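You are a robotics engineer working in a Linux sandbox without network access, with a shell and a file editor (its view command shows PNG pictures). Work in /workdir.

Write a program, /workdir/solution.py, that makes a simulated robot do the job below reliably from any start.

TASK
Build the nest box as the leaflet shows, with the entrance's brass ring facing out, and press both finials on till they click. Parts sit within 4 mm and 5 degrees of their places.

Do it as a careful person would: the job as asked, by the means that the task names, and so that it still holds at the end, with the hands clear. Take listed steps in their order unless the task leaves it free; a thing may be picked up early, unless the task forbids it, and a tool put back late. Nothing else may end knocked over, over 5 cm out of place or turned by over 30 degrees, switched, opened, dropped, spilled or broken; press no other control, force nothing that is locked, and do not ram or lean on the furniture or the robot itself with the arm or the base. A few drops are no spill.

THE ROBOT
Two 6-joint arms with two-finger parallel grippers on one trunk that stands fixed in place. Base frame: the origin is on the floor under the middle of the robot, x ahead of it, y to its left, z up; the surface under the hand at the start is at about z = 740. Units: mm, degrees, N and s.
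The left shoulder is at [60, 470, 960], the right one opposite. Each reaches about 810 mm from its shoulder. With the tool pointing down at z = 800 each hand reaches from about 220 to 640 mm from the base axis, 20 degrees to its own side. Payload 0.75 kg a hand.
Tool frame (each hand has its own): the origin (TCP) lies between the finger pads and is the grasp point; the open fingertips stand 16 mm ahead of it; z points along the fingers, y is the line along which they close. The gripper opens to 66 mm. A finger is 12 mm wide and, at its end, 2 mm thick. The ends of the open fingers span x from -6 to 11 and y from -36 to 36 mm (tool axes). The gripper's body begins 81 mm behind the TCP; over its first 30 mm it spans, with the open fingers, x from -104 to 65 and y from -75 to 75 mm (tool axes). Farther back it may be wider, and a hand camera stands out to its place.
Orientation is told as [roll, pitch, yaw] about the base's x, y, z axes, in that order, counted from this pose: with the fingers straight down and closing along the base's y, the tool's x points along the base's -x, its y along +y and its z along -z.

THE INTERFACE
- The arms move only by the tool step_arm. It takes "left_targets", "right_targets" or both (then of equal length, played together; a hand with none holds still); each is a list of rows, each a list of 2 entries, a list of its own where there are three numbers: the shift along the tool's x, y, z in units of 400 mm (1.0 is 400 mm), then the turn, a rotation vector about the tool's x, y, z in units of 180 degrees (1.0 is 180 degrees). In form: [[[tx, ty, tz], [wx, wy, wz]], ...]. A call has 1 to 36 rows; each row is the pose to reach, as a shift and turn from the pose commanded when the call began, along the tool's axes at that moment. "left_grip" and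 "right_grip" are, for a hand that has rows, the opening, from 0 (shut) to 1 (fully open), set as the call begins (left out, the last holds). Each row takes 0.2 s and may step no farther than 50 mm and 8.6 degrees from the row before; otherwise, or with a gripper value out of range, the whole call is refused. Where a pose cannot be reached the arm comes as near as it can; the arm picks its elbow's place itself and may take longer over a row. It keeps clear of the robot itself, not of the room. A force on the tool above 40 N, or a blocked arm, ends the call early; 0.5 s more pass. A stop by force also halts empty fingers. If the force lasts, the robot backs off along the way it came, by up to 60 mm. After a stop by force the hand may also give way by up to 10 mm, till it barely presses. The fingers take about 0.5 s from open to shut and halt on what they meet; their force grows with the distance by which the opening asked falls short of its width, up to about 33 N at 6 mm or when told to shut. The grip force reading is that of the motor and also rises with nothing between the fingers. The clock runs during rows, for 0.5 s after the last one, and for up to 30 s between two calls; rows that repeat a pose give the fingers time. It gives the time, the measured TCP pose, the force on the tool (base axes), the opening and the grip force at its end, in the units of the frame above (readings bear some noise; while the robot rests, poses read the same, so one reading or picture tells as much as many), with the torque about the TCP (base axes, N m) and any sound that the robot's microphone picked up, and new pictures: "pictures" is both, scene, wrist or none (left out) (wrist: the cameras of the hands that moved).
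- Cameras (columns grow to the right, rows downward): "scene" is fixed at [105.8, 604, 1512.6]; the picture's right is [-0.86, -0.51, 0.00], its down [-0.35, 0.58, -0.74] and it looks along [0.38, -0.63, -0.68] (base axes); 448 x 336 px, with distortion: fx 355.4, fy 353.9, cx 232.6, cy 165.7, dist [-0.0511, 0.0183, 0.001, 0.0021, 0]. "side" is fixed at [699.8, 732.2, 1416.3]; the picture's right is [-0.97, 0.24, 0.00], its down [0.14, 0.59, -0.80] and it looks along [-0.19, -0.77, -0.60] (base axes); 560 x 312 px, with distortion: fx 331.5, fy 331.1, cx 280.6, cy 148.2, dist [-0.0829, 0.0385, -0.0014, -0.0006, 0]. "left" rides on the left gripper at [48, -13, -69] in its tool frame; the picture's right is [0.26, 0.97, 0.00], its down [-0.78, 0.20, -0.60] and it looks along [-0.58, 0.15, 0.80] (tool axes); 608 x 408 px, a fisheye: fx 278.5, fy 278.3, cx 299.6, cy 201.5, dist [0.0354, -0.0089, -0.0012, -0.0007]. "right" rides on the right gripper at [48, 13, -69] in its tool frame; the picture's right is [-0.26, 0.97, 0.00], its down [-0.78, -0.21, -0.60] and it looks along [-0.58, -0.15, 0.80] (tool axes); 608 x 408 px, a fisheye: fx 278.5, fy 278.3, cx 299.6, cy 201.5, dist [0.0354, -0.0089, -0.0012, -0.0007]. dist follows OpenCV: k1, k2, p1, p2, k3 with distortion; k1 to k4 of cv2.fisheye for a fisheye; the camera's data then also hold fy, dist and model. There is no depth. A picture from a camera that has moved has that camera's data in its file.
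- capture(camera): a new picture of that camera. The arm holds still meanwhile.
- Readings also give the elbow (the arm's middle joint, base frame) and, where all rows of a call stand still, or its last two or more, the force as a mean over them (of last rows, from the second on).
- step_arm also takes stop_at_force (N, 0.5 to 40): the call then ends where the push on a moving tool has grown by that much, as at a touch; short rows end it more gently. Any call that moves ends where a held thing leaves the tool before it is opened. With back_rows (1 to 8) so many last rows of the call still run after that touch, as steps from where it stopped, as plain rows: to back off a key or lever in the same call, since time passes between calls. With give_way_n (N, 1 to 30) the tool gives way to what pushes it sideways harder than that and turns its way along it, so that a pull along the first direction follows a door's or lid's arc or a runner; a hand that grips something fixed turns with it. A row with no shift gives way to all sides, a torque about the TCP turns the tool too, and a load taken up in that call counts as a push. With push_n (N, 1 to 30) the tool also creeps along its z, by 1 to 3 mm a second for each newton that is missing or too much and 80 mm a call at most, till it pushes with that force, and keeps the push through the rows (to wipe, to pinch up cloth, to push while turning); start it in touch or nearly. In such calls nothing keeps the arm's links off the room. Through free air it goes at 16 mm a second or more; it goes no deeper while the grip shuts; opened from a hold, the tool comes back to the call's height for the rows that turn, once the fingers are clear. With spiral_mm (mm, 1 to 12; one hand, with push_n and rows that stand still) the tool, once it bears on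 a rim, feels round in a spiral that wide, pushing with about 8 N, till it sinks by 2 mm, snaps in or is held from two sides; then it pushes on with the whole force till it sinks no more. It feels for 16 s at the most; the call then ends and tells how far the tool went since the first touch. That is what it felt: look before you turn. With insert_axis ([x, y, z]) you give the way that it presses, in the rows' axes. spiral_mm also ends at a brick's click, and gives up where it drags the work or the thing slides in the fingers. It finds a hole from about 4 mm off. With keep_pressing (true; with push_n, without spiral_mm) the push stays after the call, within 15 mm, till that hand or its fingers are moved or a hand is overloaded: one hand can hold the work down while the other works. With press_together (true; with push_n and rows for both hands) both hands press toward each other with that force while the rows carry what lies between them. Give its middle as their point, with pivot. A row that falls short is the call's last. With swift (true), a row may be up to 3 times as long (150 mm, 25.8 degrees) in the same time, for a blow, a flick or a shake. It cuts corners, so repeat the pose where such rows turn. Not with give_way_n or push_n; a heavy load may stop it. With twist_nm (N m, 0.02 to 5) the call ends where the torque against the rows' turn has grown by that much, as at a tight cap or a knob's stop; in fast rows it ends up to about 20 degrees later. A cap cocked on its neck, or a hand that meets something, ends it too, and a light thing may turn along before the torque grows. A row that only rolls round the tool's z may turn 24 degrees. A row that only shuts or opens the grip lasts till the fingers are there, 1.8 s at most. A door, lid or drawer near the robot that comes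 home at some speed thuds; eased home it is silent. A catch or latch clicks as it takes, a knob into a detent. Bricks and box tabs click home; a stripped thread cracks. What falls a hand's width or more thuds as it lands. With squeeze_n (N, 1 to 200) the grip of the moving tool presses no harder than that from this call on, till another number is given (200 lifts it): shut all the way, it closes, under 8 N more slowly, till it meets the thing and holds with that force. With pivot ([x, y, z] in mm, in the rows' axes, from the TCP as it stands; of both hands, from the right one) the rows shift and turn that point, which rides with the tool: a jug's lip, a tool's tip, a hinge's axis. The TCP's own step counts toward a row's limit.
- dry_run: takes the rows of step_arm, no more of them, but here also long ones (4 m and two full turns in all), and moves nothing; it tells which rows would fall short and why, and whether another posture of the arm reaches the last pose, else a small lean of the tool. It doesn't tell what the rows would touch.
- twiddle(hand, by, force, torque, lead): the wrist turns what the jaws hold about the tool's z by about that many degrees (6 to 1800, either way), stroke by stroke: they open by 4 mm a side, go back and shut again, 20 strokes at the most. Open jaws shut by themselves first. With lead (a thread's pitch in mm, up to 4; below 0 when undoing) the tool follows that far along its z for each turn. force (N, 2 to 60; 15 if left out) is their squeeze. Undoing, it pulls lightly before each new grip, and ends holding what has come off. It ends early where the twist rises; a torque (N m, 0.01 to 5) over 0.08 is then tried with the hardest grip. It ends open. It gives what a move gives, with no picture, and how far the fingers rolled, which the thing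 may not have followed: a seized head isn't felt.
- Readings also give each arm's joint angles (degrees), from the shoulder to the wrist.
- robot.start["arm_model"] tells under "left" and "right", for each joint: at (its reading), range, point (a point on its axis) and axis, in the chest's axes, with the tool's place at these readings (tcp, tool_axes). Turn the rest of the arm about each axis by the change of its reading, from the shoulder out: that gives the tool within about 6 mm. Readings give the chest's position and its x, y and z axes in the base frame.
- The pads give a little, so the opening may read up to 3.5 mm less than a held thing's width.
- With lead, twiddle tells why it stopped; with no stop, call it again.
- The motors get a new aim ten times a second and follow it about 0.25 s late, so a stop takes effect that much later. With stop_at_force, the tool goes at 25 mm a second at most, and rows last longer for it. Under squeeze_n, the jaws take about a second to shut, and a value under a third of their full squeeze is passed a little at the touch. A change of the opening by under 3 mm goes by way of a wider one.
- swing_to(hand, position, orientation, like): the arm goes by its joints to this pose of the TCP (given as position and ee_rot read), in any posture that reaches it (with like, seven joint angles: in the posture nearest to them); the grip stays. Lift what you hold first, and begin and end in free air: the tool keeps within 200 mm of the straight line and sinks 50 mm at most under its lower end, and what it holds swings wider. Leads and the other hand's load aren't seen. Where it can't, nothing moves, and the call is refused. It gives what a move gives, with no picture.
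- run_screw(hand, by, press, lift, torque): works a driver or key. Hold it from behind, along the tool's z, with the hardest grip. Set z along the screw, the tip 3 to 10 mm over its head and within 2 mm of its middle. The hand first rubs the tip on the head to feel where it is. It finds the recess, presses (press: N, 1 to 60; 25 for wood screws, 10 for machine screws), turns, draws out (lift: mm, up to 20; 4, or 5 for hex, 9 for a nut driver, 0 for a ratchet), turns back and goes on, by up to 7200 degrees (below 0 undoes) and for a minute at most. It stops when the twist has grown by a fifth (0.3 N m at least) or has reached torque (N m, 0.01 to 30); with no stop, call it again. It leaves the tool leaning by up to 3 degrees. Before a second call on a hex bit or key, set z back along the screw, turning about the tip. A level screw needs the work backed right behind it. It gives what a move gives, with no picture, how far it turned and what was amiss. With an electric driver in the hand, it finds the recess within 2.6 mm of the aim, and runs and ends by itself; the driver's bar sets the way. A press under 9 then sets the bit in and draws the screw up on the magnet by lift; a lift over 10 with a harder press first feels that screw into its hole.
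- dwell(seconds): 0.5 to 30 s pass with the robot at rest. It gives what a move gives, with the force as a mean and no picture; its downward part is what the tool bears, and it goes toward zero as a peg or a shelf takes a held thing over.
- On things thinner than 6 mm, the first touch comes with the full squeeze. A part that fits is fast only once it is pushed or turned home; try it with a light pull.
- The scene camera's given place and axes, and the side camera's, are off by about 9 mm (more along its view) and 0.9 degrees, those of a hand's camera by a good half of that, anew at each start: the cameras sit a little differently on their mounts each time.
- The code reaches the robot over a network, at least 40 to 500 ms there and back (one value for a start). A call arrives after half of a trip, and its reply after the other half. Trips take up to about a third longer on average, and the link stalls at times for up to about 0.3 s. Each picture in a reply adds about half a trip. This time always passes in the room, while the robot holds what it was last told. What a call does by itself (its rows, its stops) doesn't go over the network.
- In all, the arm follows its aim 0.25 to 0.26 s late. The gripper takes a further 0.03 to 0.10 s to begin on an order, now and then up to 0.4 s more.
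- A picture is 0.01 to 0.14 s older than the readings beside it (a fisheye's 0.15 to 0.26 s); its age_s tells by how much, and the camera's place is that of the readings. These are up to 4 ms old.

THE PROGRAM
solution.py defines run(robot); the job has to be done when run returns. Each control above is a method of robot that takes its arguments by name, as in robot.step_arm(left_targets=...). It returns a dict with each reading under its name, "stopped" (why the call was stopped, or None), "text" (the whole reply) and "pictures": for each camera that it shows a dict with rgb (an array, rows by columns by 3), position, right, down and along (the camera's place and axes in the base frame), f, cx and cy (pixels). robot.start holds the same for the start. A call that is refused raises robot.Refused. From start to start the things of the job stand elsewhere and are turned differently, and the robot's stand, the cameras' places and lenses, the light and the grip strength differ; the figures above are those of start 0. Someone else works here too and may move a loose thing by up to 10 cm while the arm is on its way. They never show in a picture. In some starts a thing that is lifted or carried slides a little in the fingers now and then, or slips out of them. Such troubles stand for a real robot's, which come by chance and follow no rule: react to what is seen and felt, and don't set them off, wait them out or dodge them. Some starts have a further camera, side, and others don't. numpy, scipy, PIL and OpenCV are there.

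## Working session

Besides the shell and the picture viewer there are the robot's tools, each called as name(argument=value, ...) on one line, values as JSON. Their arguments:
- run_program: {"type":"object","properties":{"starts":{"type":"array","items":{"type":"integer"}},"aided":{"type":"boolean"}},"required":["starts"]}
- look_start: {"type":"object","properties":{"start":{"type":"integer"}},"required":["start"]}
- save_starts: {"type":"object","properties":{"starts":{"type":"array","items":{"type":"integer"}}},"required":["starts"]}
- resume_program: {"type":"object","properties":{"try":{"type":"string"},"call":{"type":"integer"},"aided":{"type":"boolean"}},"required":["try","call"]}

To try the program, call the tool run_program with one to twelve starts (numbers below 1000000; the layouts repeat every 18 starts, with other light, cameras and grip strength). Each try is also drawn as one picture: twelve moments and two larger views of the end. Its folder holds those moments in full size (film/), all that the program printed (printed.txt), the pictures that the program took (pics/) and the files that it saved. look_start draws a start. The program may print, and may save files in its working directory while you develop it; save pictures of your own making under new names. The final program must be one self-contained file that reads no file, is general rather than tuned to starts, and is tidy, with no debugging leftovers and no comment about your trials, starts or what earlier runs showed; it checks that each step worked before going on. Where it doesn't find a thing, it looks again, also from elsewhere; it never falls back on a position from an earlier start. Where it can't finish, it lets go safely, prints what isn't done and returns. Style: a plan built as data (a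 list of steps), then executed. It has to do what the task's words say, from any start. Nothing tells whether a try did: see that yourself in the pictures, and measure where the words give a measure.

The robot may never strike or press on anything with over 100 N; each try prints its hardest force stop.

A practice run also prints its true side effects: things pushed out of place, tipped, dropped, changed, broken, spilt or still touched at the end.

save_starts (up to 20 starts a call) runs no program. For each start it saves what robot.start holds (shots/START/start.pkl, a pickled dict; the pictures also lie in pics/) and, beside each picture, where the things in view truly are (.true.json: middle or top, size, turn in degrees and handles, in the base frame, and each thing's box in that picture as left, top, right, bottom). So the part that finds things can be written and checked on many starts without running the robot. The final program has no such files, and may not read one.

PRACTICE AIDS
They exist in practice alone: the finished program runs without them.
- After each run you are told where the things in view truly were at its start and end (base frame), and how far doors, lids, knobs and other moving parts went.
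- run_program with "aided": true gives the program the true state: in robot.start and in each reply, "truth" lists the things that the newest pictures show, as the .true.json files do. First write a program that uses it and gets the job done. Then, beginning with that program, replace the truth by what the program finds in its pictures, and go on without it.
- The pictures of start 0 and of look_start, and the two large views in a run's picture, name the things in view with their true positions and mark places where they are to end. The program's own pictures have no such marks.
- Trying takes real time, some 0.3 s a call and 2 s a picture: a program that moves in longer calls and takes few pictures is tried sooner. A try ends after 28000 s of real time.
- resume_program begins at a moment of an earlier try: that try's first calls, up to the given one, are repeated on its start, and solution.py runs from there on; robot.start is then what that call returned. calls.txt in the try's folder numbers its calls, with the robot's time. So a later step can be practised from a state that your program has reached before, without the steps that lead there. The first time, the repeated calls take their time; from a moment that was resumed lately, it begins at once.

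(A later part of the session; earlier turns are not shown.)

View /workdir/runs/026_start120/film.png

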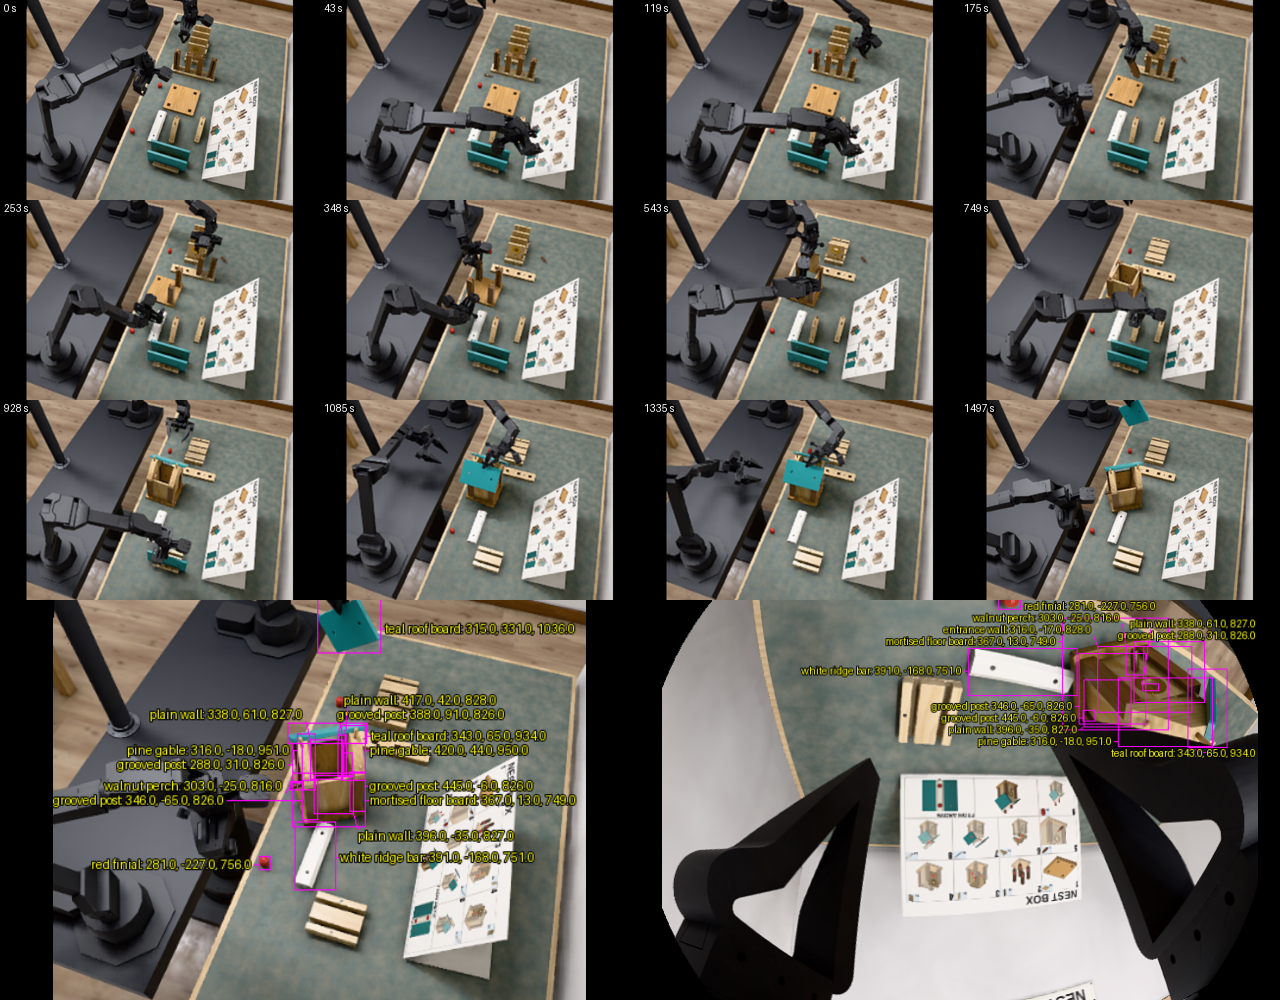

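```bash
cd /workdir; awk '$1>=372 && $1<=535' runs/026_start120/notes.txt | grep -v KEPT | cut -c1-170
```

```text
372   held 0.91 [ 0.5 -0.   0.3  0.  -0.2 -0.1] 6.7
374   down [ 1.4 -0.7 -1.  -0.1  0.1 -0.2]
378 MOVED 0.97 [ 1.9 -0.4 -0.   0.   0.  -0.3]
378 FIT gable 0.9 right [ 518.1 -119.6  791.5] z [-0.   0.4 -0.9] [-0.5  0.  50.5]
380   sighted 0.96 222 [-0.2 -0.1  0.  -0.  -0.  -0. ]
382   at grip 2.7 -0.43
383   at grip 0.57 1.06
384   width 23.1 26.1
386   held 0.98 [ 0.1  0.  -1.5  0.1 -0.1  0.2] 23.1
389   held 0.96 [ 0.2  0.1 -1.6  0.1 -0.   0.2] 23.1
393   watched 0.91 0.91 [-1.5  1.3 15.7  0.   0.3  0.7] [ 0.7 -0.4 -0.6]
394   hover (0.61, -4.5)
395   felt [-0.5  0.3  0.9 -0.1 -0.2 -0.2]
395   tap [-0.5  0.3  0.9 -0.1 -0.2 -0.2] IN
396   in -1.0 [ 1.4 -0.   0.5 -0.2 -0.7 -0.2] [ 7.3 11.7 12.9]
397   push 4 [ 0.7 -0.2 -0.  -0.2 -0.6 -0.2] [ 7.  10.8 15.9] 23.1
399   watched 0.93 0.92 [ 0.2  0.6  0.2 -0.2  0.3 -1.6] 
399   seated [ 0.2  0.6  0.2 -0.2  0.3 -1.6] True True
402 DONE 0.93 236 0.9 -0.52 [ 0.1  0.9  0.4  0.5  0.1 -0.1]
402 STEP 12
402 FIT roof 0.5 right [ 494.6 -290.6  802.9] z [-0. -0. -1.] [ 3.  0. 94.]
404   sighted 0.95 243 [-0.  0.  0. -0.  0. -0.]
406   at grip 1.63 0.56
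407   width 9.6 26.0
409   held 0.99 [ 1.4 -0.1 -2.1 -0.7  0.5 -0. ] 9.6
413   held 1.0 [ 1.5 -0.1 -2.2 -0.4  0.5  0.1] 9.6
416   watched 0.93 0.84 [ 2.1 22.3  1.9 -0.2 -0.6  0.3] [ 0.1 -1.   0.1]
417   hover (2.01, -4.12)
418   hover (1.64, -5.18)
419   hover (0.85, -3.73)
420   felt [-0.2  6.4  0.6  0.2 -0.2  0. ]
420   tap [-0.2  6.4  0.6  0.2 -0.2  0. ] IN
421   in -1.0 [-0.7  0.9  0.5  0.3 -0.1  0.1] [16.4 21.5 -0.2]
422   push 4 [-0.6 -0.7  1.2  0.1 -0.1 -0.2] [5.1 9.4 5.6] 9.6
424   watched 0.96 0.81 [-0.4  0.2 -0.2  0.2 -0.1 -0.2] 
424   seated [-0.4  0.2 -0.2  0.2 -0.1 -0.2] True True
427 DONE 0.92 248 0.65 -0.16 [-0.2 -0.  -0.6 -0.   0.1 -0.2]
427 STEP 13
427 PASS right 1.31 2.55 [ 370.   55. 1060.] [ 0.  0. 86.] [ 0.  0. 14.]
429   sighted 0.97 225 [ 0. -0. -0. -0. -0.  0.]
431   at grip 2.83 0.58
432   at grip 1.37 0.71
433   width 10.1 25.7
435   held 0.98 [-1.4 -0.2 -1.7 -0.8 -0.  -0.1] 10.1
439   held 0.91 [-1.9 -0.1 -1.9 -0.5  0.2 -0.1] 10.1
442   sighted 0.89 268 [  9.8   1.3  -2.5   0.    1.  -10. ]
444   at grip 1.4 -0.25
445   width 9.5 25.8
451   held 0.96 [ 8.1  0.1  5.3 -0.2 -9.4  0.2] 9.5
454   watched 0.94 0.83 [-0.6 40.2  3.9  1.5  1.3 -1.8] [ 0.7  0.1 -0.7]
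455   hover (9.57, -23.74)
456   hover (10.56, -22.44)
457   hover (10.84, -22.67)
458   hover (9.83, -23.04)
459   ! stopped in row 5 (left hand): the force on the tool passed its limit at 40 N (the readings are from after the stop); the commanded pose is now the measured one {}
459   felt [ 0.8 39.5  9.4  1.8  0.5 -1.2]
459   tap [ 0.8 39.5  9.4  1.8  0.5 -1.2] --
461   held 0.98 [  9.    0.1   5.8   0.  -10.2   0.2] 9.4
464   watched 0.89 0.87 [-3.1 21.8  0.5 -0.3  0.6  0.2] 
465   hover (0.43, -4.42)
466   half [ 2.7 13.   0.9  0.6  0.1 -0.4]
467   felt [ 2.6 10.2  2.1  0.6 -0.1 -0.7]
467   tap [ 2.6 10.2  2.1  0.6 -0.1 -0.7] IN
468   in -1.0 [ 2.6 10.2  2.7  1.6  0.2 -1. ] [ 16.3 -16.5   1.7]
469   push 4 [ 4.2  7.9  2.9  1.7  0.  -1.9] [ 14.3 -15.6   5.4] 9.5
470   push 7 [ 5.4  6.5  3.2  2.  -0.2 -2.5] [  9.5 -15.6  12.8] 9.9
472   watched 0.97 0.79 [ 6.7 12.   1.9  4.3 -0.9 -4.5] 
473    poor post:47/102 gable:42/75
473   held 0.99 [  9.4   0.3   6.2   1.1 -10.8   2.2] 9.8
473   seated [ 8.6 13.  -0.4  4.2 -1.4 -5. ] True False
475    poor gable:42/115
475   held 0.98 [  8.8   0.2   6.2   0.3 -10.9   0.7] 9.1
479   watched 0.98 0.95 [-0.7 37.3  5.5  1.1  1.4 -0. ] [ 1.   0.2 -0.2]
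480   hover (3.14, 0.82)
481   hover (2.62, 0.17)
482   hover (2.61, -1.52)
483   hover (1.09, -1.71)
484   half [ 1.2 13.7  2.7  0.7 -0.1 -0.1]
485   felt [ 2.2 11.1  4.9  0.7 -0.8 -0.5]
485   tap [ 2.2 11.1  4.9  0.7 -0.8 -0.5] --
487   held 0.98 [  9.    0.1   6.1   1.1 -10.9   0.1] 9.3
490   watched 0.97 0.89 [-1.1 37.2  1.5  1.4  1.1 -0.6] 
491   hover (7.13, -18.88)
492   hover (8.73, -17.26)
493   hover (8.19, -17.61)
494   hover (7.52, -17.45)
495   ! stopped in row 8 (left hand): the force on the tool passed its limit at 40 N (the readings are from after the stop); the commanded pose is now the measured one {}
495   felt [ 2.  35.2 11.4  3.   0.8 -2.1]
495   tap [ 2.  35.2 11.4  3.   0.8 -2.1] --
497    poor post:40/95
497   held 0.98 [  8.3   0.1   6.2   0.7 -10.8   0. ] 9.4
502    poor roof:33/93
502   watched 0.83 0.72 [-1.6 37.   6.1  1.6  1.6 -0.5] [ 1.  -0.1 -0.2]
503   hover (8.56, -19.75)
504   hover (9.24, -18.77)
505   hover (8.31, -19.22)
506   hover (10.62, -18.83)
507   ! stopped in row 6 (left hand): the force on the tool passed its limit at 40 N (the readings are from after the stop); the commanded pose is now the measured one {}
507   felt [ 1.9 36.7  7.5  1.8 -0.3 -1.6]
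507   tap [ 1.9 36.7  7.5  1.8 -0.3 -1.6] --
509   held 0.96 [  8.5   0.2   6.6   0.4 -11.1   0.1] 9.5
512    poor entrance:45/33
512   watched 0.94 0.83 [ 0.7 38.9  2.1  1.  -0.1 -1.1] 
513   hover (9.27, -20.59)
514   hover (10.0, -20.84)
515   hover (9.52, -20.06)
516   hover (8.71, -20.9)
517   ! stopped in row 5 (left hand): the force on the tool passed its limit at 40 N (the readings are from after the stop); the commanded pose is now the measured one {}
517   felt [ 0.4 39.3  8.2  2.   1.  -1.1]
517   tap [ 0.4 39.3  8.2  2.   1.  -1.1] --
519   held 0.98 [  8.5   0.1   6.3   0.3 -10.9   0. ] 9.3
520 TROUBLE the roof would not go into its place
522   held 0.98 [  8.8   0.1   6.2   0.3 -10.9   0. ] 9.3
525   watched 0.94 0.73 [ 1.6 40.2  4.2  1.5 -0.  -1.6] [ 0.7  0.1 -0.7]
526   hover (9.97, -22.52)
527   hover (9.09, -21.96)
528   hover (11.66, -20.8)
529   hover (8.26, -22.17)
530   ! stopped in row 7 (left hand): the force on the tool passed its limit at 40 N (the readings are from after the stop); the commanded pose is now the measured one {}
530   felt [ 2.1 39.6  9.6  2.5  0.7 -1.7]
530   tap [ 2.1 39.6  9.6  2.5  0.7 -1.7] --
532   held 0.97 [  8.4   0.1   6.2   0.2 -10.7  -0. ] 9.3
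535   watched 0.87 0.95 [-1.6 19.9  0.7 -0.5  0.8  0.4] 
```

```bash
cd /workdir/runs/026_start120; python - <<'E'
import cv2,numpy as np
ims=[cv2.imread(f'o{n:04d}.jpg') for n in (439,442,451,454)]
cv2.imwrite('/tmp/m.png',np.vstack([np.hstack(ims[:2]),np.hstack(ims[2:])]))
E
```

```text
(no output)
```

View /tmp/m.png

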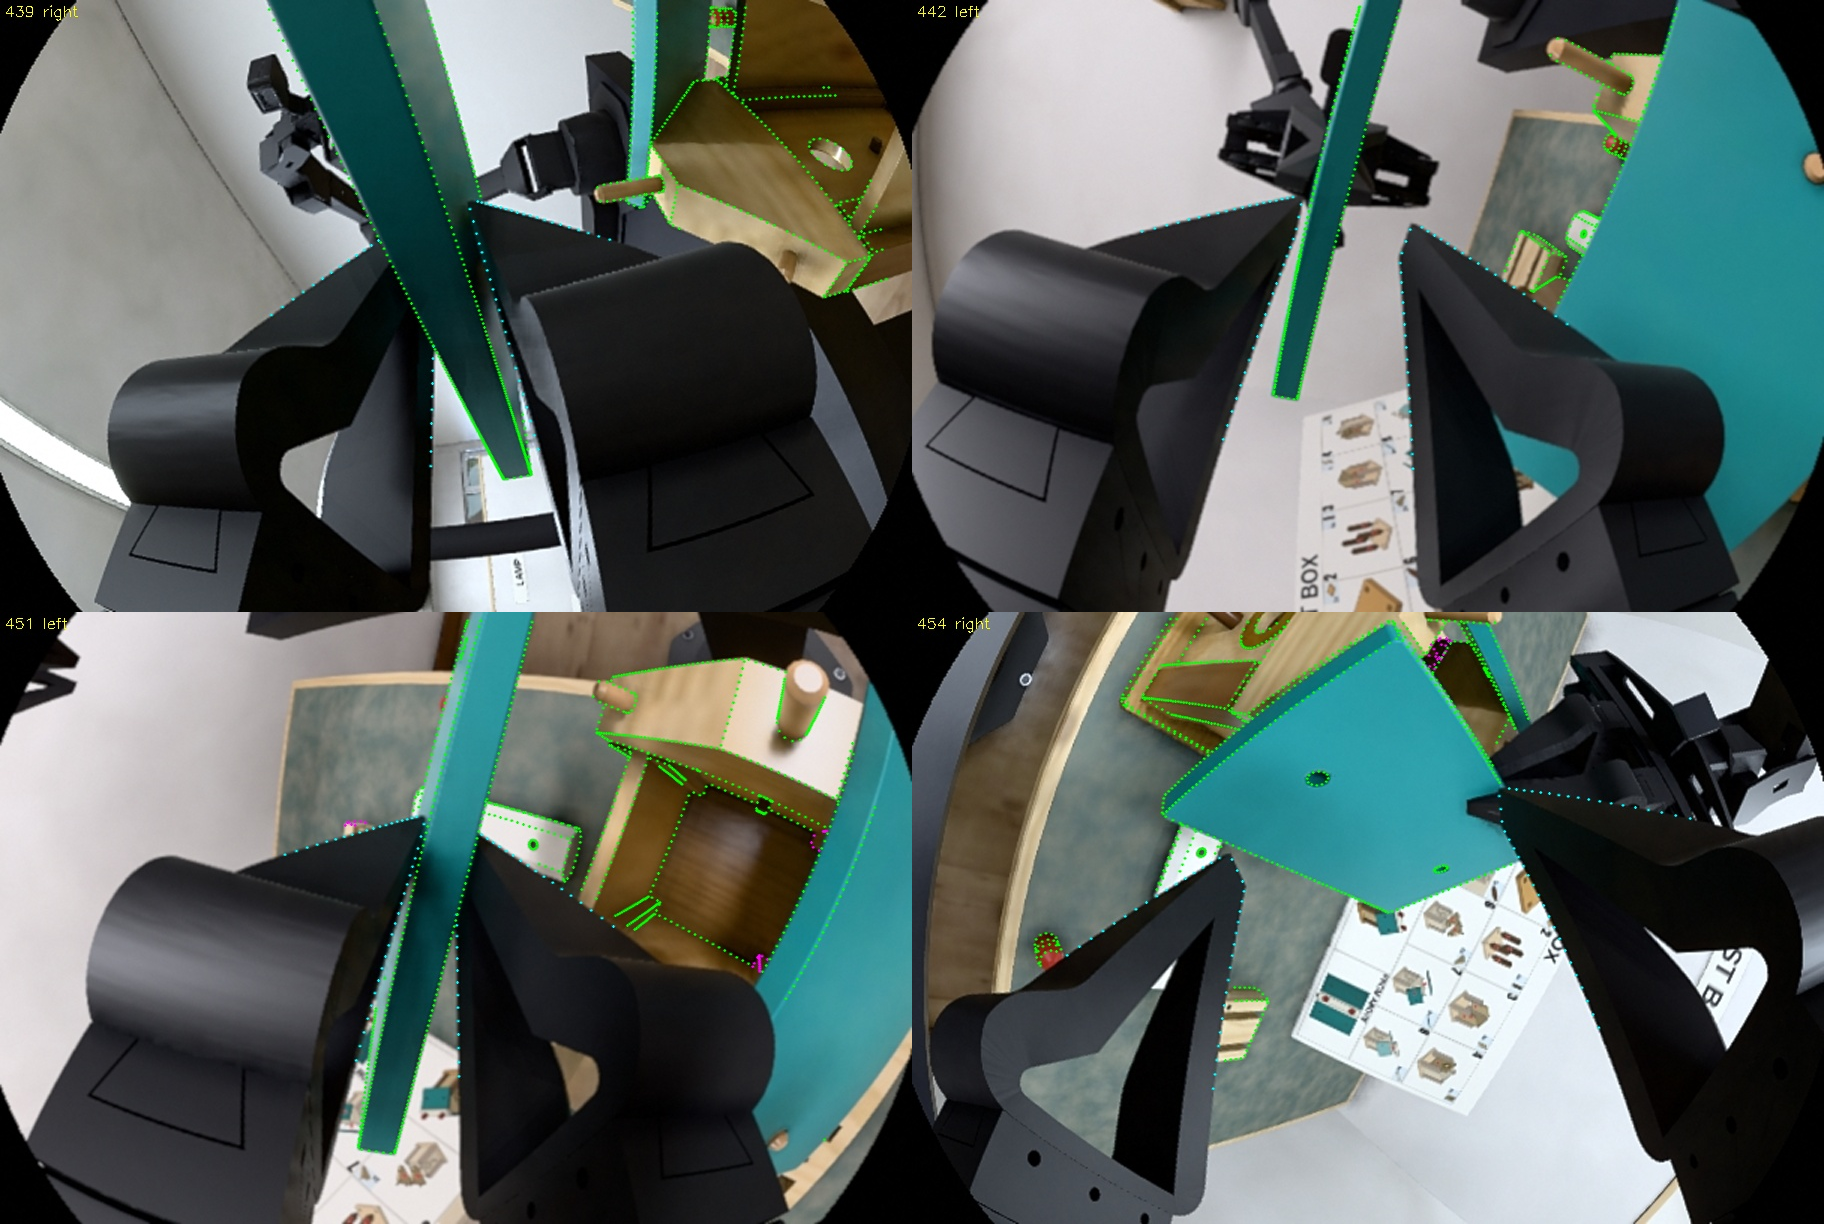

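```bash
cd /workdir; cat src/d_world.py
```

```text
# ---------------------------------------------------------------- pictures

def camera_pose(picture):
    u, _, vt = np.linalg.svd(np.array([picture['right'], picture['down'], picture['along']], float).T)
    return pose(picture['position'], u @ vt)


class Shot:
    """A picture from a hand's fisheye camera."""

    def __init__(self, picture):
        self.rgb, self.k = picture['rgb'], picture['dist']
        self.focal = np.array([picture['f'], picture['fy']])
        self.centre = np.array([picture['cx'], picture['cy']])
        self.size = np.array(self.rgb.shape[1::-1])
        self.image = cv2.GaussianBlur(self.rgb.astype(np.float32), (0, 0), 0.6)
        self.image = 16 * np.sqrt(self.image + 20)
        self.blurred = {}

    def project(self, points):
        k = self.k
        r = np.hypot(points[..., 0], points[..., 1]) + 1e-9
        t = np.arctan2(r, points[..., 2])
        s = np.minimum(t * t, 2.0)
        scale = t * (1 + s * (k[0] + s * (k[1] + s * (k[2] + s * k[3])))) / r
        return points[..., :2] * scale[..., None] * self.focal + self.centre

    def inside(self, pixels):
        return ((pixels > 4) & (pixels < self.size - 5)).all(-1) & (norm(pixels - self.centre) < 292)

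    @staticmethod
    def sample(image, pixels):
        return cv2.remap(image, pixels.astype(np.float32), None, cv2.INTER_LINEAR)

    def grain(self, blur):
        """The edges' directions as doubled angles, as long as the edge is clear."""
        if not self.blurred:
            gx, gy = cv2.Sobel(self.image, -1, 1, 0) / 8, cv2.Sobel(self.image, -1, 0, 1) / 8
            power = (gx * gx + gy * gy).sum(2) + 50
            self.blurred[0] = np.dstack([(gx * gx - gy * gy).sum(2) / power, 2 * (gx * gy).sum(2) / power])
        if blur not in self.blurred:
            self.blurred[blur] = cv2.GaussianBlur(self.blurred[0], (0, 0), blur)
        return self.blurred[blur]

    def crossings(self, pixels, normals, reach):
        """The offsets and strengths of the three clearest edges across each pixel."""
        steps = np.arange(-reach - 1, reach + 1.01, 0.5)
        line = pixels[:, None] + normals[:, None] * steps[:, None]
        along = (normals[:, ::-1] * [1.3, -1.3])[:, None]
        profile = sum(self.sample(self.image, line + k * along) for k in (-1, 0, 1)) / 3
        slope = norm(profile[:, 2:] - profile[:, :-2])
        a, b, c = slope[:, :-2], slope[:, 1:-1], slope[:, 2:]
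        strength = np.where((b > a) & (b >= c) & (b > 3), b, 0)
        offset = steps[2:-2] + 0.25 * (a - c) / np.minimum(a - 2 * b + c, -1e-6)
        best = np.argsort(-strength, 1)[:, :3]
        return np.take_along_axis(offset, best, 1), np.take_along_axis(strength, best, 1)


class Trace:
    """The visible edge points of one shape in one picture, and how they move with its twist in the camera's frame."""

    def __init__(self, shot, shape, T, screens, step):
        points, tangents, self.edge = shape.outline(inv(T)[:3, 3], step)
        self.clear = shape.clearness(inv(T)[:3, 3], points, tangents)
        points, tangents = apply(T, points), tangents @ T[:3, :3].T
        self.pixels = shot.project(points)
        along = shot.project(points + 0.1 * tangents) - self.pixels
        keep = shot.inside(self.pixels) & (norm(along) * norm(points) > 0.02 * shot.focal[0]) & (norm(points) > 35)
        for screen, back, margin in screens:
            if keep.any():
                keep[keep] = ~screen.hides(back[:3, 3], apply(back, points[keep]), margin)
        self.points, self.pixels = points[keep], self.pixels[keep]
        self.edge, self.clear = self.edge[keep], self.clear[keep]
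        self.normals = unit(along[keep, ::-1] * [-1, 1])
        flow = np.stack([shot.project(self.points + d) - self.pixels for d in 0.01 * np.eye(3)], -1) / 0.01
        self.flow = np.concatenate([flow, np.radians(np.cross(self.points[:, None], flow))], -1)
        self.rate = np.einsum('ni,nij->nj', self.normals, self.flow)
        self.weight = self.clear ** 0.5 / (1 + np.bincount(self.edge, minlength=1)[self.edge] / 5.0)

    def __len__(self):
        return len(self.edge)

    def spread(self, doubt):
        """By how many pixels the edges may be off, given the twist's covariance."""
        return math.sqrt(max(0.0, np.percentile(((self.rate @ doubt) * self.rate).sum(1), 85)))

    def match(self, moved, width):
        miss = self.offsets - moved[:, None]
        trust = self.strengths ** 2 / (self.strengths ** 2 + 50) / (1 + (miss / width) ** 2) ** 2
        rows, best = np.arange(len(miss)), trust.argmax(1)
        return self.offsets[rows, best], trust[rows, best] * self.weight


def root(covariance):
    values, vectors = np.linalg.eigh(covariance)
    return vectors * np.sqrt(values.clip(0))


def sweep(shot, traces, doubt, spread):
    """Searches the twist, drawn from the covariance doubt, that lays the traces on the picture's edges."""
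    pick = slice(None, None, 1 + sum(map(len, traces)) // 350)
    pixels, normals, flow = (np.concatenate([getattr(t, key) for t in traces])[pick]
                             for key in ('pixels', 'normals', 'flow'))
    doubled = np.stack([normals[:, 0] ** 2 - normals[:, 1] ** 2, 2 * normals[:, 0] * normals[:, 1]], -1)
    scale = root(doubt)
    flow = (flow.reshape(-1, 6) @ scale).T.astype(np.float32)
    random = np.random.default_rng(0)
    best, size = np.zeros((1, 6)), 1.3
    while True:
        blur = 4 if size * spread > 8 else 2 if size * spread > 2.5 else 1
        count = 700 if len(best) > 1 else int(min(4000, 500 + 200 * spread))
        tries = best[random.integers(len(best), size=count)] + size * random.normal(size=(count, 6))
        tries[:len(best)] = best
        places = (tries.astype(np.float32) @ flow).reshape(count, -1, 2) + pixels.astype(np.float32)
        seen = shot.sample(shot.grain(blur), places).reshape(count, -1) @ doubled.ravel().astype(np.float32)
        score = seen / len(pixels) * blur ** 0.7 - 0.004 * (tries ** 2).sum(1)
        best = tries[np.argsort(-score)[:12]]
        if size * spread < 0.8:
            return scale @ best[0]
        size *= 0.55


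# ---------------------------------------------------------------- what is where

ON_TABLE = np.array([1, 1, 0.02, 0.01, 0.01, 1])
SLIP, SLIDE = np.array([1.5, 0.15, 1.5, 0.8, 2.0, 0.8]), np.array([4.0, 0.1, 4.0, 1.2, 6.0, 1.2])
PLAY, POST_PLAY = [0.7, 0.7, 0.6, 0.4, 0.4, 0.5], [0.2, 0.2, 0.3, 0.7, 0.7, 0.6]
PAD = np.array([3.0, 0.0, 8.0])

# How a body may have moved if less than enough of it is found: each guess is a move and a doubt in the frame about.
Question = collections.namedtuple('Question', 'body enough about guesses')


class Marks(collections.namedtuple('Marks', 'fit seen found sought', defaults=(0.0, 0, 0.0, 0.0))):
    """Of the edge points that should be seen, the share fit is; found and sought count them, short edges favoured."""

    @property
    def surplus(self):
        """How much more was found than chance gives."""
        return self.found - 0.3 * self.sought


def found_doubt(kind):
    return ON_TABLE * [2.5, 2.5, 1, 1, 1, 130 / SHAPES[kind].radius]


def level_frame(body):
    return inv(body.pose()) @ pose(body.middle())


def pad_frame(part):
    return inv(part.local) @ pose(PAD)


def shoved(body, sizes=(5, 14)):
    """Has the body been pushed along the table?"""
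    return Question(body, 0.68, level_frame(body), [(pose(), ON_TABLE * [k, k, 1, 1, 1, k / 2.5]) for k in sizes])


def swapped(body):
    """Does the body lie the other way round?"""
    return Question(body, 1.0, level_frame(body), [(pose(R=rz(180)), found_doubt(body.kind))])


def propped(body, eye):
    """Does the body that seems from eye to lie flat rest with one end on something?"""
    along = body.pose()[:3, np.argmax(body.shape.high - body.shape.low)]
    frame = pose(body.middle(), rz(math.degrees(math.atan2(along[1], along[0]))))
    ray = apply(inv(frame), eye)
    guesses = [(pose(ray / ray[2] * body.shape.radius * abs(math.radians(lean)), ry(lean) @ rx(roll)),
                np.array([7, 3, 3, 7, 3, 3])) for lean in (8, -8, 18, -18) for roll in (0, 20, -20)]
    return Question(body, 0.68, inv(body.pose()) @ frame, guesses)


def settled(body):
    """Has the body come to rest a little off its place?"""
    return Question(body, 0.55, level_frame(body), [(pose(), np.array([2, 2, 5, 1, 1, 1]) * k) for k in (1, 2)])


def slid(part, enough=0.85):
    """Has the held part slid in the fingers since it was taken, along them or by its weight?"""
    down, back = unit(-part.holder.tool()[2, :3] * [1, 0, 1]), PAD - apply(part.local @ part.holder.grip.T, PAD)
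    shifts = [far * UP for far in (-10, 0, 9, 18, 27)] + [far * down for far in (9, 18, 27) if down[2] < 0.93]
    guesses = [(pose(back + way), SLIDE) for way in shifts] + [(pose(), 2.2 * SLIDE)]
    return Question(part, enough, pad_frame(part), guesses)


def reversible(part):
    """Whether the part lies so that its ends are easily taken for each other."""
    return part.kind == 'perch' or (part.kind in ('post', 'finial') and tilt_of(part.pose()) > 45)


def strayed(part):
    """The questions to ask of a part that is about to be taken."""
    if part.carrier():
        return [slid(part)]
    if part.holder:
        return [shoved(part.holder), settled(part)]
    return [swapped(part), shoved(part, [5])] if reversible(part) else [shoved(part, [5])]


class Body:
    """A thing whose pose is given in its holder's frame: the room, an arm's tool or another body."""

    def __init__(self, kind, first):
        self.kind, self.shape, self.slot = kind, SHAPES[kind], slice(first, first + 6)
        self.holder, self.local = None, np.eye(4)
        self.marks, self.home, self.origin, self.lost = Marks(), None, None, False

    @property
    def fit(self):
        return self.marks.fit

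    def pose(self):
        if self.holder is None:
            return self.local
        return (self.holder.tool() if isinstance(self.holder, Arm) else self.holder.pose()) @ self.local

    def middle(self):
        return apply(self.pose(), self.shape.middle)

    def carrier(self):
        return self.holder.carrier() if isinstance(self.holder, Body) else self.holder

    def sway(self, size):
        J = np.zeros((6, size)) if self.holder is None else self.holder.sway(size)
        J[:, self.slot] = adjoint(self.pose())
        return J


class World:
    """A Kalman filter over the arms' errors and the bodies' poses, fed by edges in the hands' pictures."""

    def __init__(self, start):
        self.arms = [Arm(name, start, i * len(ARM_DOUBT)) for i, name in enumerate(('left', 'right'))]
        self.forget()

    def forget(self):
        self.cov = np.diag(np.tile(ARM_DOUBT, 2) ** 2)
        self.bodies, self.table = [], None
        for arm in self.arms:
            arm.error = np.zeros(len(ARM_DOUBT))

    def other(self, arm):
        return self.arms[arm is self.arms[0]]

    def of_kind(self, *kinds):
        return [body for body in self.bodies if body.kind in kinds]

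    def add(self, kind, local, doubt, holder=None):
        body = Body(kind, len(self.cov))
        self.cov = np.pad(self.cov, (0, 6))
        self.bodies.append(body)
        self.put(body, local, doubt, holder)
        return body

    def put(self, body, local, doubt, holder=None, about=None):
        body.local, body.holder = local, holder
        self.cov[body.slot], self.cov[:, body.slot] = 0, 0
        self.loosen(body, doubt, about)

    def lay(self, body, T):
        """Notes that the body rests on the table about at T."""
        self.put(body, T, np.zeros(6))
        self.loosen(body, found_doubt(body.kind), level_frame(body))

    def loosen(self, body, doubt, about=None):
        """Adds doubt, given in the frame about that rides with the body."""
        A = np.eye(6) if about is None else adjoint(about)
        self.cov[body.slot, body.slot] += A @ np.diag(np.square(doubt)) @ A.T

    def let_slip(self, part, share):
        """Adds doubt about how the part lies between the fingers. The perch is too short to be levered round."""
        self.loosen(part, SLIP * share * np.repeat([1, 0.25 if part.kind == 'perch' else 1], 3), pad_frame(part))

    def relabel(self, body, kind, yaw):
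        body.kind, body.shape = kind, SHAPES[kind]
        self.reframe(body, pose(R=rz(yaw)))

    def reframe(self, body, T):
        """Counts the body's pose from its frame T on."""
        A = adjoint(inv(T))
        body.local = body.local @ T
        self.cov[body.slot] = A @ self.cov[body.slot]
        self.cov[:, body.slot] = self.cov[:, body.slot] @ A.T

    def hand_over(self, body, holder):
        """Gives the body a new holder and leaves it where it is."""
        size, T = len(self.cov), body.pose()
        J = body.sway(size) - (0 if holder is None else holder.sway(size))
        F = np.eye(size)
        F[body.slot] = adjoint(inv(T)) @ J
        self.cov = F @ self.cov @ F.T
        body.holder, body.local = holder, np.eye(4)
        body.local = inv(body.pose()) @ T

    def read(self, reply):
        for arm in self.arms:
            before = arm.q
            arm.read(reply)
            keep = math.exp(-np.abs(arm.q - before).max() / 25 - 0.03)
            arm.error[WOBBLE] *= keep
            self.fade(np.r_[arm.slot][WOBBLE], keep, ARM_DOUBT[WOBBLE])

    def fade(self, rows, keep, doubt):
        self.cov[rows] *= keep
        self.cov[:, rows] *= keep
        self.cov[rows, rows] += (1 - keep ** 2) * np.square(doubt)

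    def jostle(self, head, keep=0.5, slide=0.6):
        """After a touch the body may have moved a little, and each part fitted to it lies anywhere in its play."""
        self.loosen(head, slide * np.array([1, 1, 0, 0, 0, 0.5]))
        for body in self.family(head):
            if body.home is not None:
                body.local = blend(body.home, body.local, keep)
                self.fade(np.r_[body.slot], keep, POST_PLAY if body.kind == 'post' else PLAY)

    def state(self):
        return [arm.error for arm in self.arms], [body.local for body in self.bodies]

    def set_state(self, state, change):
        for arm, error in zip(self.arms, state[0]):
            arm.error = error + change[arm.slot]
        for body, local in zip(self.bodies, state[1]):
            body.local = local @ nudge(change[body.slot])

    def link(self, arm, body):
        """How the body's twist in the arm's camera frame follows from the state; None stands for the room."""
        size = len(self.cov)
        J = (0 if body is None else body.sway(size)) - arm.sway(size)
        J = adjoint(inv(arm.camera())) @ J
        J[:, arm.slot][:, MOUNT] -= np.eye(6)
        return J

    def screens(self, arm, camera=None):
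        """All that may hide something from the arm's camera."""
        other, C = self.other(arm), arm.camera() if camera is None else camera
        things = [(body.shape, body.pose(), -0.25) for body in self.bodies]
        things += [(shape, T, 1.0) for shape, T in arm.hand(C @ inv(arm.mount()), arm.width)[:2]]
        things += [(shape, T, 2.0) for shape, T in other.bulk(other.q, other.width)]
        return [(shape, inv(T) @ C, margin) for shape, T, margin in things]

    def hidden(self, arm, points, camera=None):
        C = arm.camera() if camera is None else camera
        local = apply(inv(C), points)
        return np.any([shape.hides(back[:3, 3], apply(back, local), margin)
                       for shape, back, margin in self.screens(arm, C)], 0)

    def traces(self, arm, shot, bodies, step=0.014):
        back, screens, found = inv(arm.camera()), self.screens(arm), {}
        for body in bodies:
            if isinstance(body, Body):
                found[body] = Trace(shot, body.shape, back @ body.pose(), screens, step)
            else:
                shape, T = arm.hand(inv(arm.mount()), arm.width)[body]
                found[body] = Trace(shot, shape, T, [s for s in screens if s[2] < 0 or s[2] > 1], 2 * step)
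        return {body: trace for body, trace in found.items() if len(trace) >= 8}

    def adjust(self, arm, shot, bodies, known, guess, widths):
        """Fits the state to the edges of these bodies (0 and 1 are the arm's fingers), starting from guess."""
        state, size = self.state(), len(self.cov)
        change, cov, traces = guess, self.cov, {}
        for width in widths:
            self.set_state(state, change)
            traces = self.traces(arm, shot, bodies)
            if not traces:
                break
            links = {body: self.link(arm, body if isinstance(body, Body) else arm) for body in traces}
            discount_crowded(list(traces.values()), known)
            for trace in traces.values():
                trace.offsets, trace.strengths = shot.crossings(trace.pixels, trace.normals, max(3, int(3 * width)))
            start = change
            for _ in range(4):
                H, g = np.zeros((size, size)), np.zeros(size)
                for body, trace in traces.items():
                    A = links[body]
                    moved = trace.rate @ (A @ (change - start))
                    offset, trust = trace.match(moved, width)
                    weighted = trace.rate.T * trust / max(0.5, 0.5 * width) ** 2
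                    H += A.T @ (weighted @ trace.rate) @ A
                    g += A.T @ (weighted @ offset)
                    near = ((np.abs(trace.offsets - moved[:, None]) < 1) & (trace.strengths > 4)).any(1)
                    trace.marks = Marks(np.average(near, weights=trace.clear), len(trace),
                                        near @ trace.weight, trace.weight.sum())
                cov = np.linalg.solve(np.eye(size) + self.cov @ H, self.cov)
                change = cov @ (g + H @ start)
        self.set_state(state, np.zeros(size))
        return change, (cov + cov.T) / 2, traces

    def see(self, arm, shot, bodies=None, known=()):
        """Takes in a picture of these bodies, or of all, and gives each its marks."""
        state, change, cov = self.state(), np.zeros(len(self.cov)), self.cov
        bodies = bodies or [0, 1] + self.bodies
        traces = self.traces(arm, shot, bodies, 0.025)
        links = {body: self.link(arm, body if isinstance(body, Body) else arm) for body in traces}
        room = self.link(arm, None)
        fingers = [body for body in (0, 1) if body in traces]
        standing = [body for body in traces if body not in fingers and body.carrier() is None
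                    and traces[body].spread((links[body] - room) @ cov @ (links[body] - room).T) < 4]
        things = [body for body in traces if body not in fingers]
        families = [[body for body in things if head in (body, body.holder)] for head in self.bodies]
        groups = [fingers, standing] + [family for family in families if len(family) > 1] + [[body] for body in things]
        for group in filter(None, groups):
            A = links[max(group, key=lambda body: len(traces[body]))]
            doubt = A @ cov @ A.T
            spread = np.median([traces[body].spread(doubt) for body in group])
            if spread > 1.2:
                self.set_state(state, change)
                now = list(self.traces(arm, shot, group, 0.02).values())
                if now:
                    twist = sweep(shot, now, doubt, spread)
                    info = sum(t.rate.T @ t.rate / len(t) for t in now) * 8
                    gain = cov @ A.T @ np.linalg.solve(np.eye(6) + info @ doubt, info)
                    change = change + cov @ A.T @ np.linalg.solve(doubt + 1e-6 * np.eye(6), twist)
                    cov = cov - gain @ A @ cov
        self.set_state(state, np.zeros(len(cov)))
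        change, cov, traces = self.adjust(arm, shot, list(traces), known, change, (2.0, 1.2, 0.8))
        good = [body for body, trace in traces.items() if trace.marks.fit >= 0.5]
        for body in set(bodies) - {0, 1}:
            body.marks = traces[body].marks if body in traces else Marks()
        if len(good) < len(traces):
            change, cov, _ = self.adjust(arm, shot, good, known, change, (1.2, 0.8))
        if good:
            self.set_state(state, change)
            self.cov = cov
        return [traces[body] for body in good]

    def snapshot(self):
        return self.state(), self.cov.copy(), [body.marks for body in self.bodies]

    def restore(self, state, cov, marks):
        self.set_state(state, np.zeros(len(cov)))
        self.cov = cov.copy()
        for body, its in zip(self.bodies, marks):
            body.marks = its

    def family(self, head):
        return [body for body in self.bodies if head in (body, body.holder)]

    def clarity(self, head):
        """The marks of a body and all that sits on it, taken together."""
        marks = np.array([body.marks for body in self.family(head)])
        return Marks(marks[:, 0] @ marks[:, 1] / max(1, marks[:, 1].sum()), *marks[:, 1:].sum(0))

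    def merit(self, body, prior):
        """How well the body's edges were found, less a price for straying from the prior."""
        step = twist_of(inv(prior[0][1][self.bodies.index(body)]) @ body.local)
        surprise = step @ np.linalg.solve(prior[1][body.slot, body.slot] + 1e-3 * np.eye(6), step)
        return self.clarity(body).surplus - 0.5 * max(0.0, surprise - 5)

    def suppose(self, snapshot, question, guess):
        self.restore(*snapshot)
        body, about = question.body, question.about
        body.local = body.local @ about @ guess[0] @ inv(about)
        self.loosen(body, guess[1], about)
        return self.snapshot()

    def weigh(self, arm, shot, questions, witness=None):
        """Takes in a picture. For each question, the guess that suits the picture best is kept, or none. Before a part
        counts as moved in the other hand, that hand's camera has its say too: witness takes its picture."""
        prior, other = self.snapshot(), self.other(arm)
        self.see(arm, shot)
        for question in questions:
            head, family = question.body, self.family(question.body)
            marks, unmoved = self.clarity(head), self.snapshot()
            if self.merit(head, prior) > (question.enough - 0.3) * marks.sought or marks.seen < 15:
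                continue
            self.restore(*prior)
            known = self.see(arm, shot, [0, 1] + [body for body in self.bodies if body not in family])
            rest = self.snapshot()
            self.see(arm, shot, family, known)
            merits, outcomes = [self.merit(head, rest)], [(None, unmoved)]
            for guess in question.guesses:
                supposed = self.suppose(rest, question, guess)
                self.see(arm, shot, family, known)
                if self.clarity(head).fit > 0.55:
                    merits.append(self.merit(head, supposed) - 2 - 0.03 * marks.sought)
                    outcomes.append((guess, self.snapshot()))
            if np.argmax(merits) and head.holder is other:
                second = witness(other)
                for number, (_, outcome) in enumerate(outcomes):
                    self.restore(*outcome)
                    self.see(other, second, [0, 1, head])
                    merits[number] += head.marks.surplus
            guess, outcome = outcomes[np.argmax(merits)]
            if guess:
                prior = self.suppose(prior, question, guess)
            self.restore(*outcome)


def discount_crowded(traces, known):
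    """Edges that run side by side within a few pixels blur into each other and count for little, as do those that
    the known traces account for; of edges that coincide only one counts."""
    pixels, normals = (np.concatenate([getattr(t, key) for t in [*traces, *known]]) for key in ('pixels', 'normals'))
    edge = np.concatenate([t.edge + 1000 * k for k, t in enumerate([*traces, *known])])
    i, j = cKDTree(pixels).query_pairs(4.0, output_type='ndarray').T
    across = np.abs(((pixels[j] - pixels[i]) * normals[i]).sum(1))
    close = (edge[i] != edge[j]) & (np.abs((normals[i] * normals[j]).sum(1)) > 0.85) & (across < 3)
    clear = np.ones(len(edge))
    clear[j[close]] = clear[i[close & ((across > 0.7) | (edge[j] >= 1000 * len(traces)))]] = 0.1
    for trace, part in zip(traces, np.split(clear, np.cumsum([len(t) for t in traces]))):
        trace.clear, trace.weight = trace.clear * part, trace.weight * part
```

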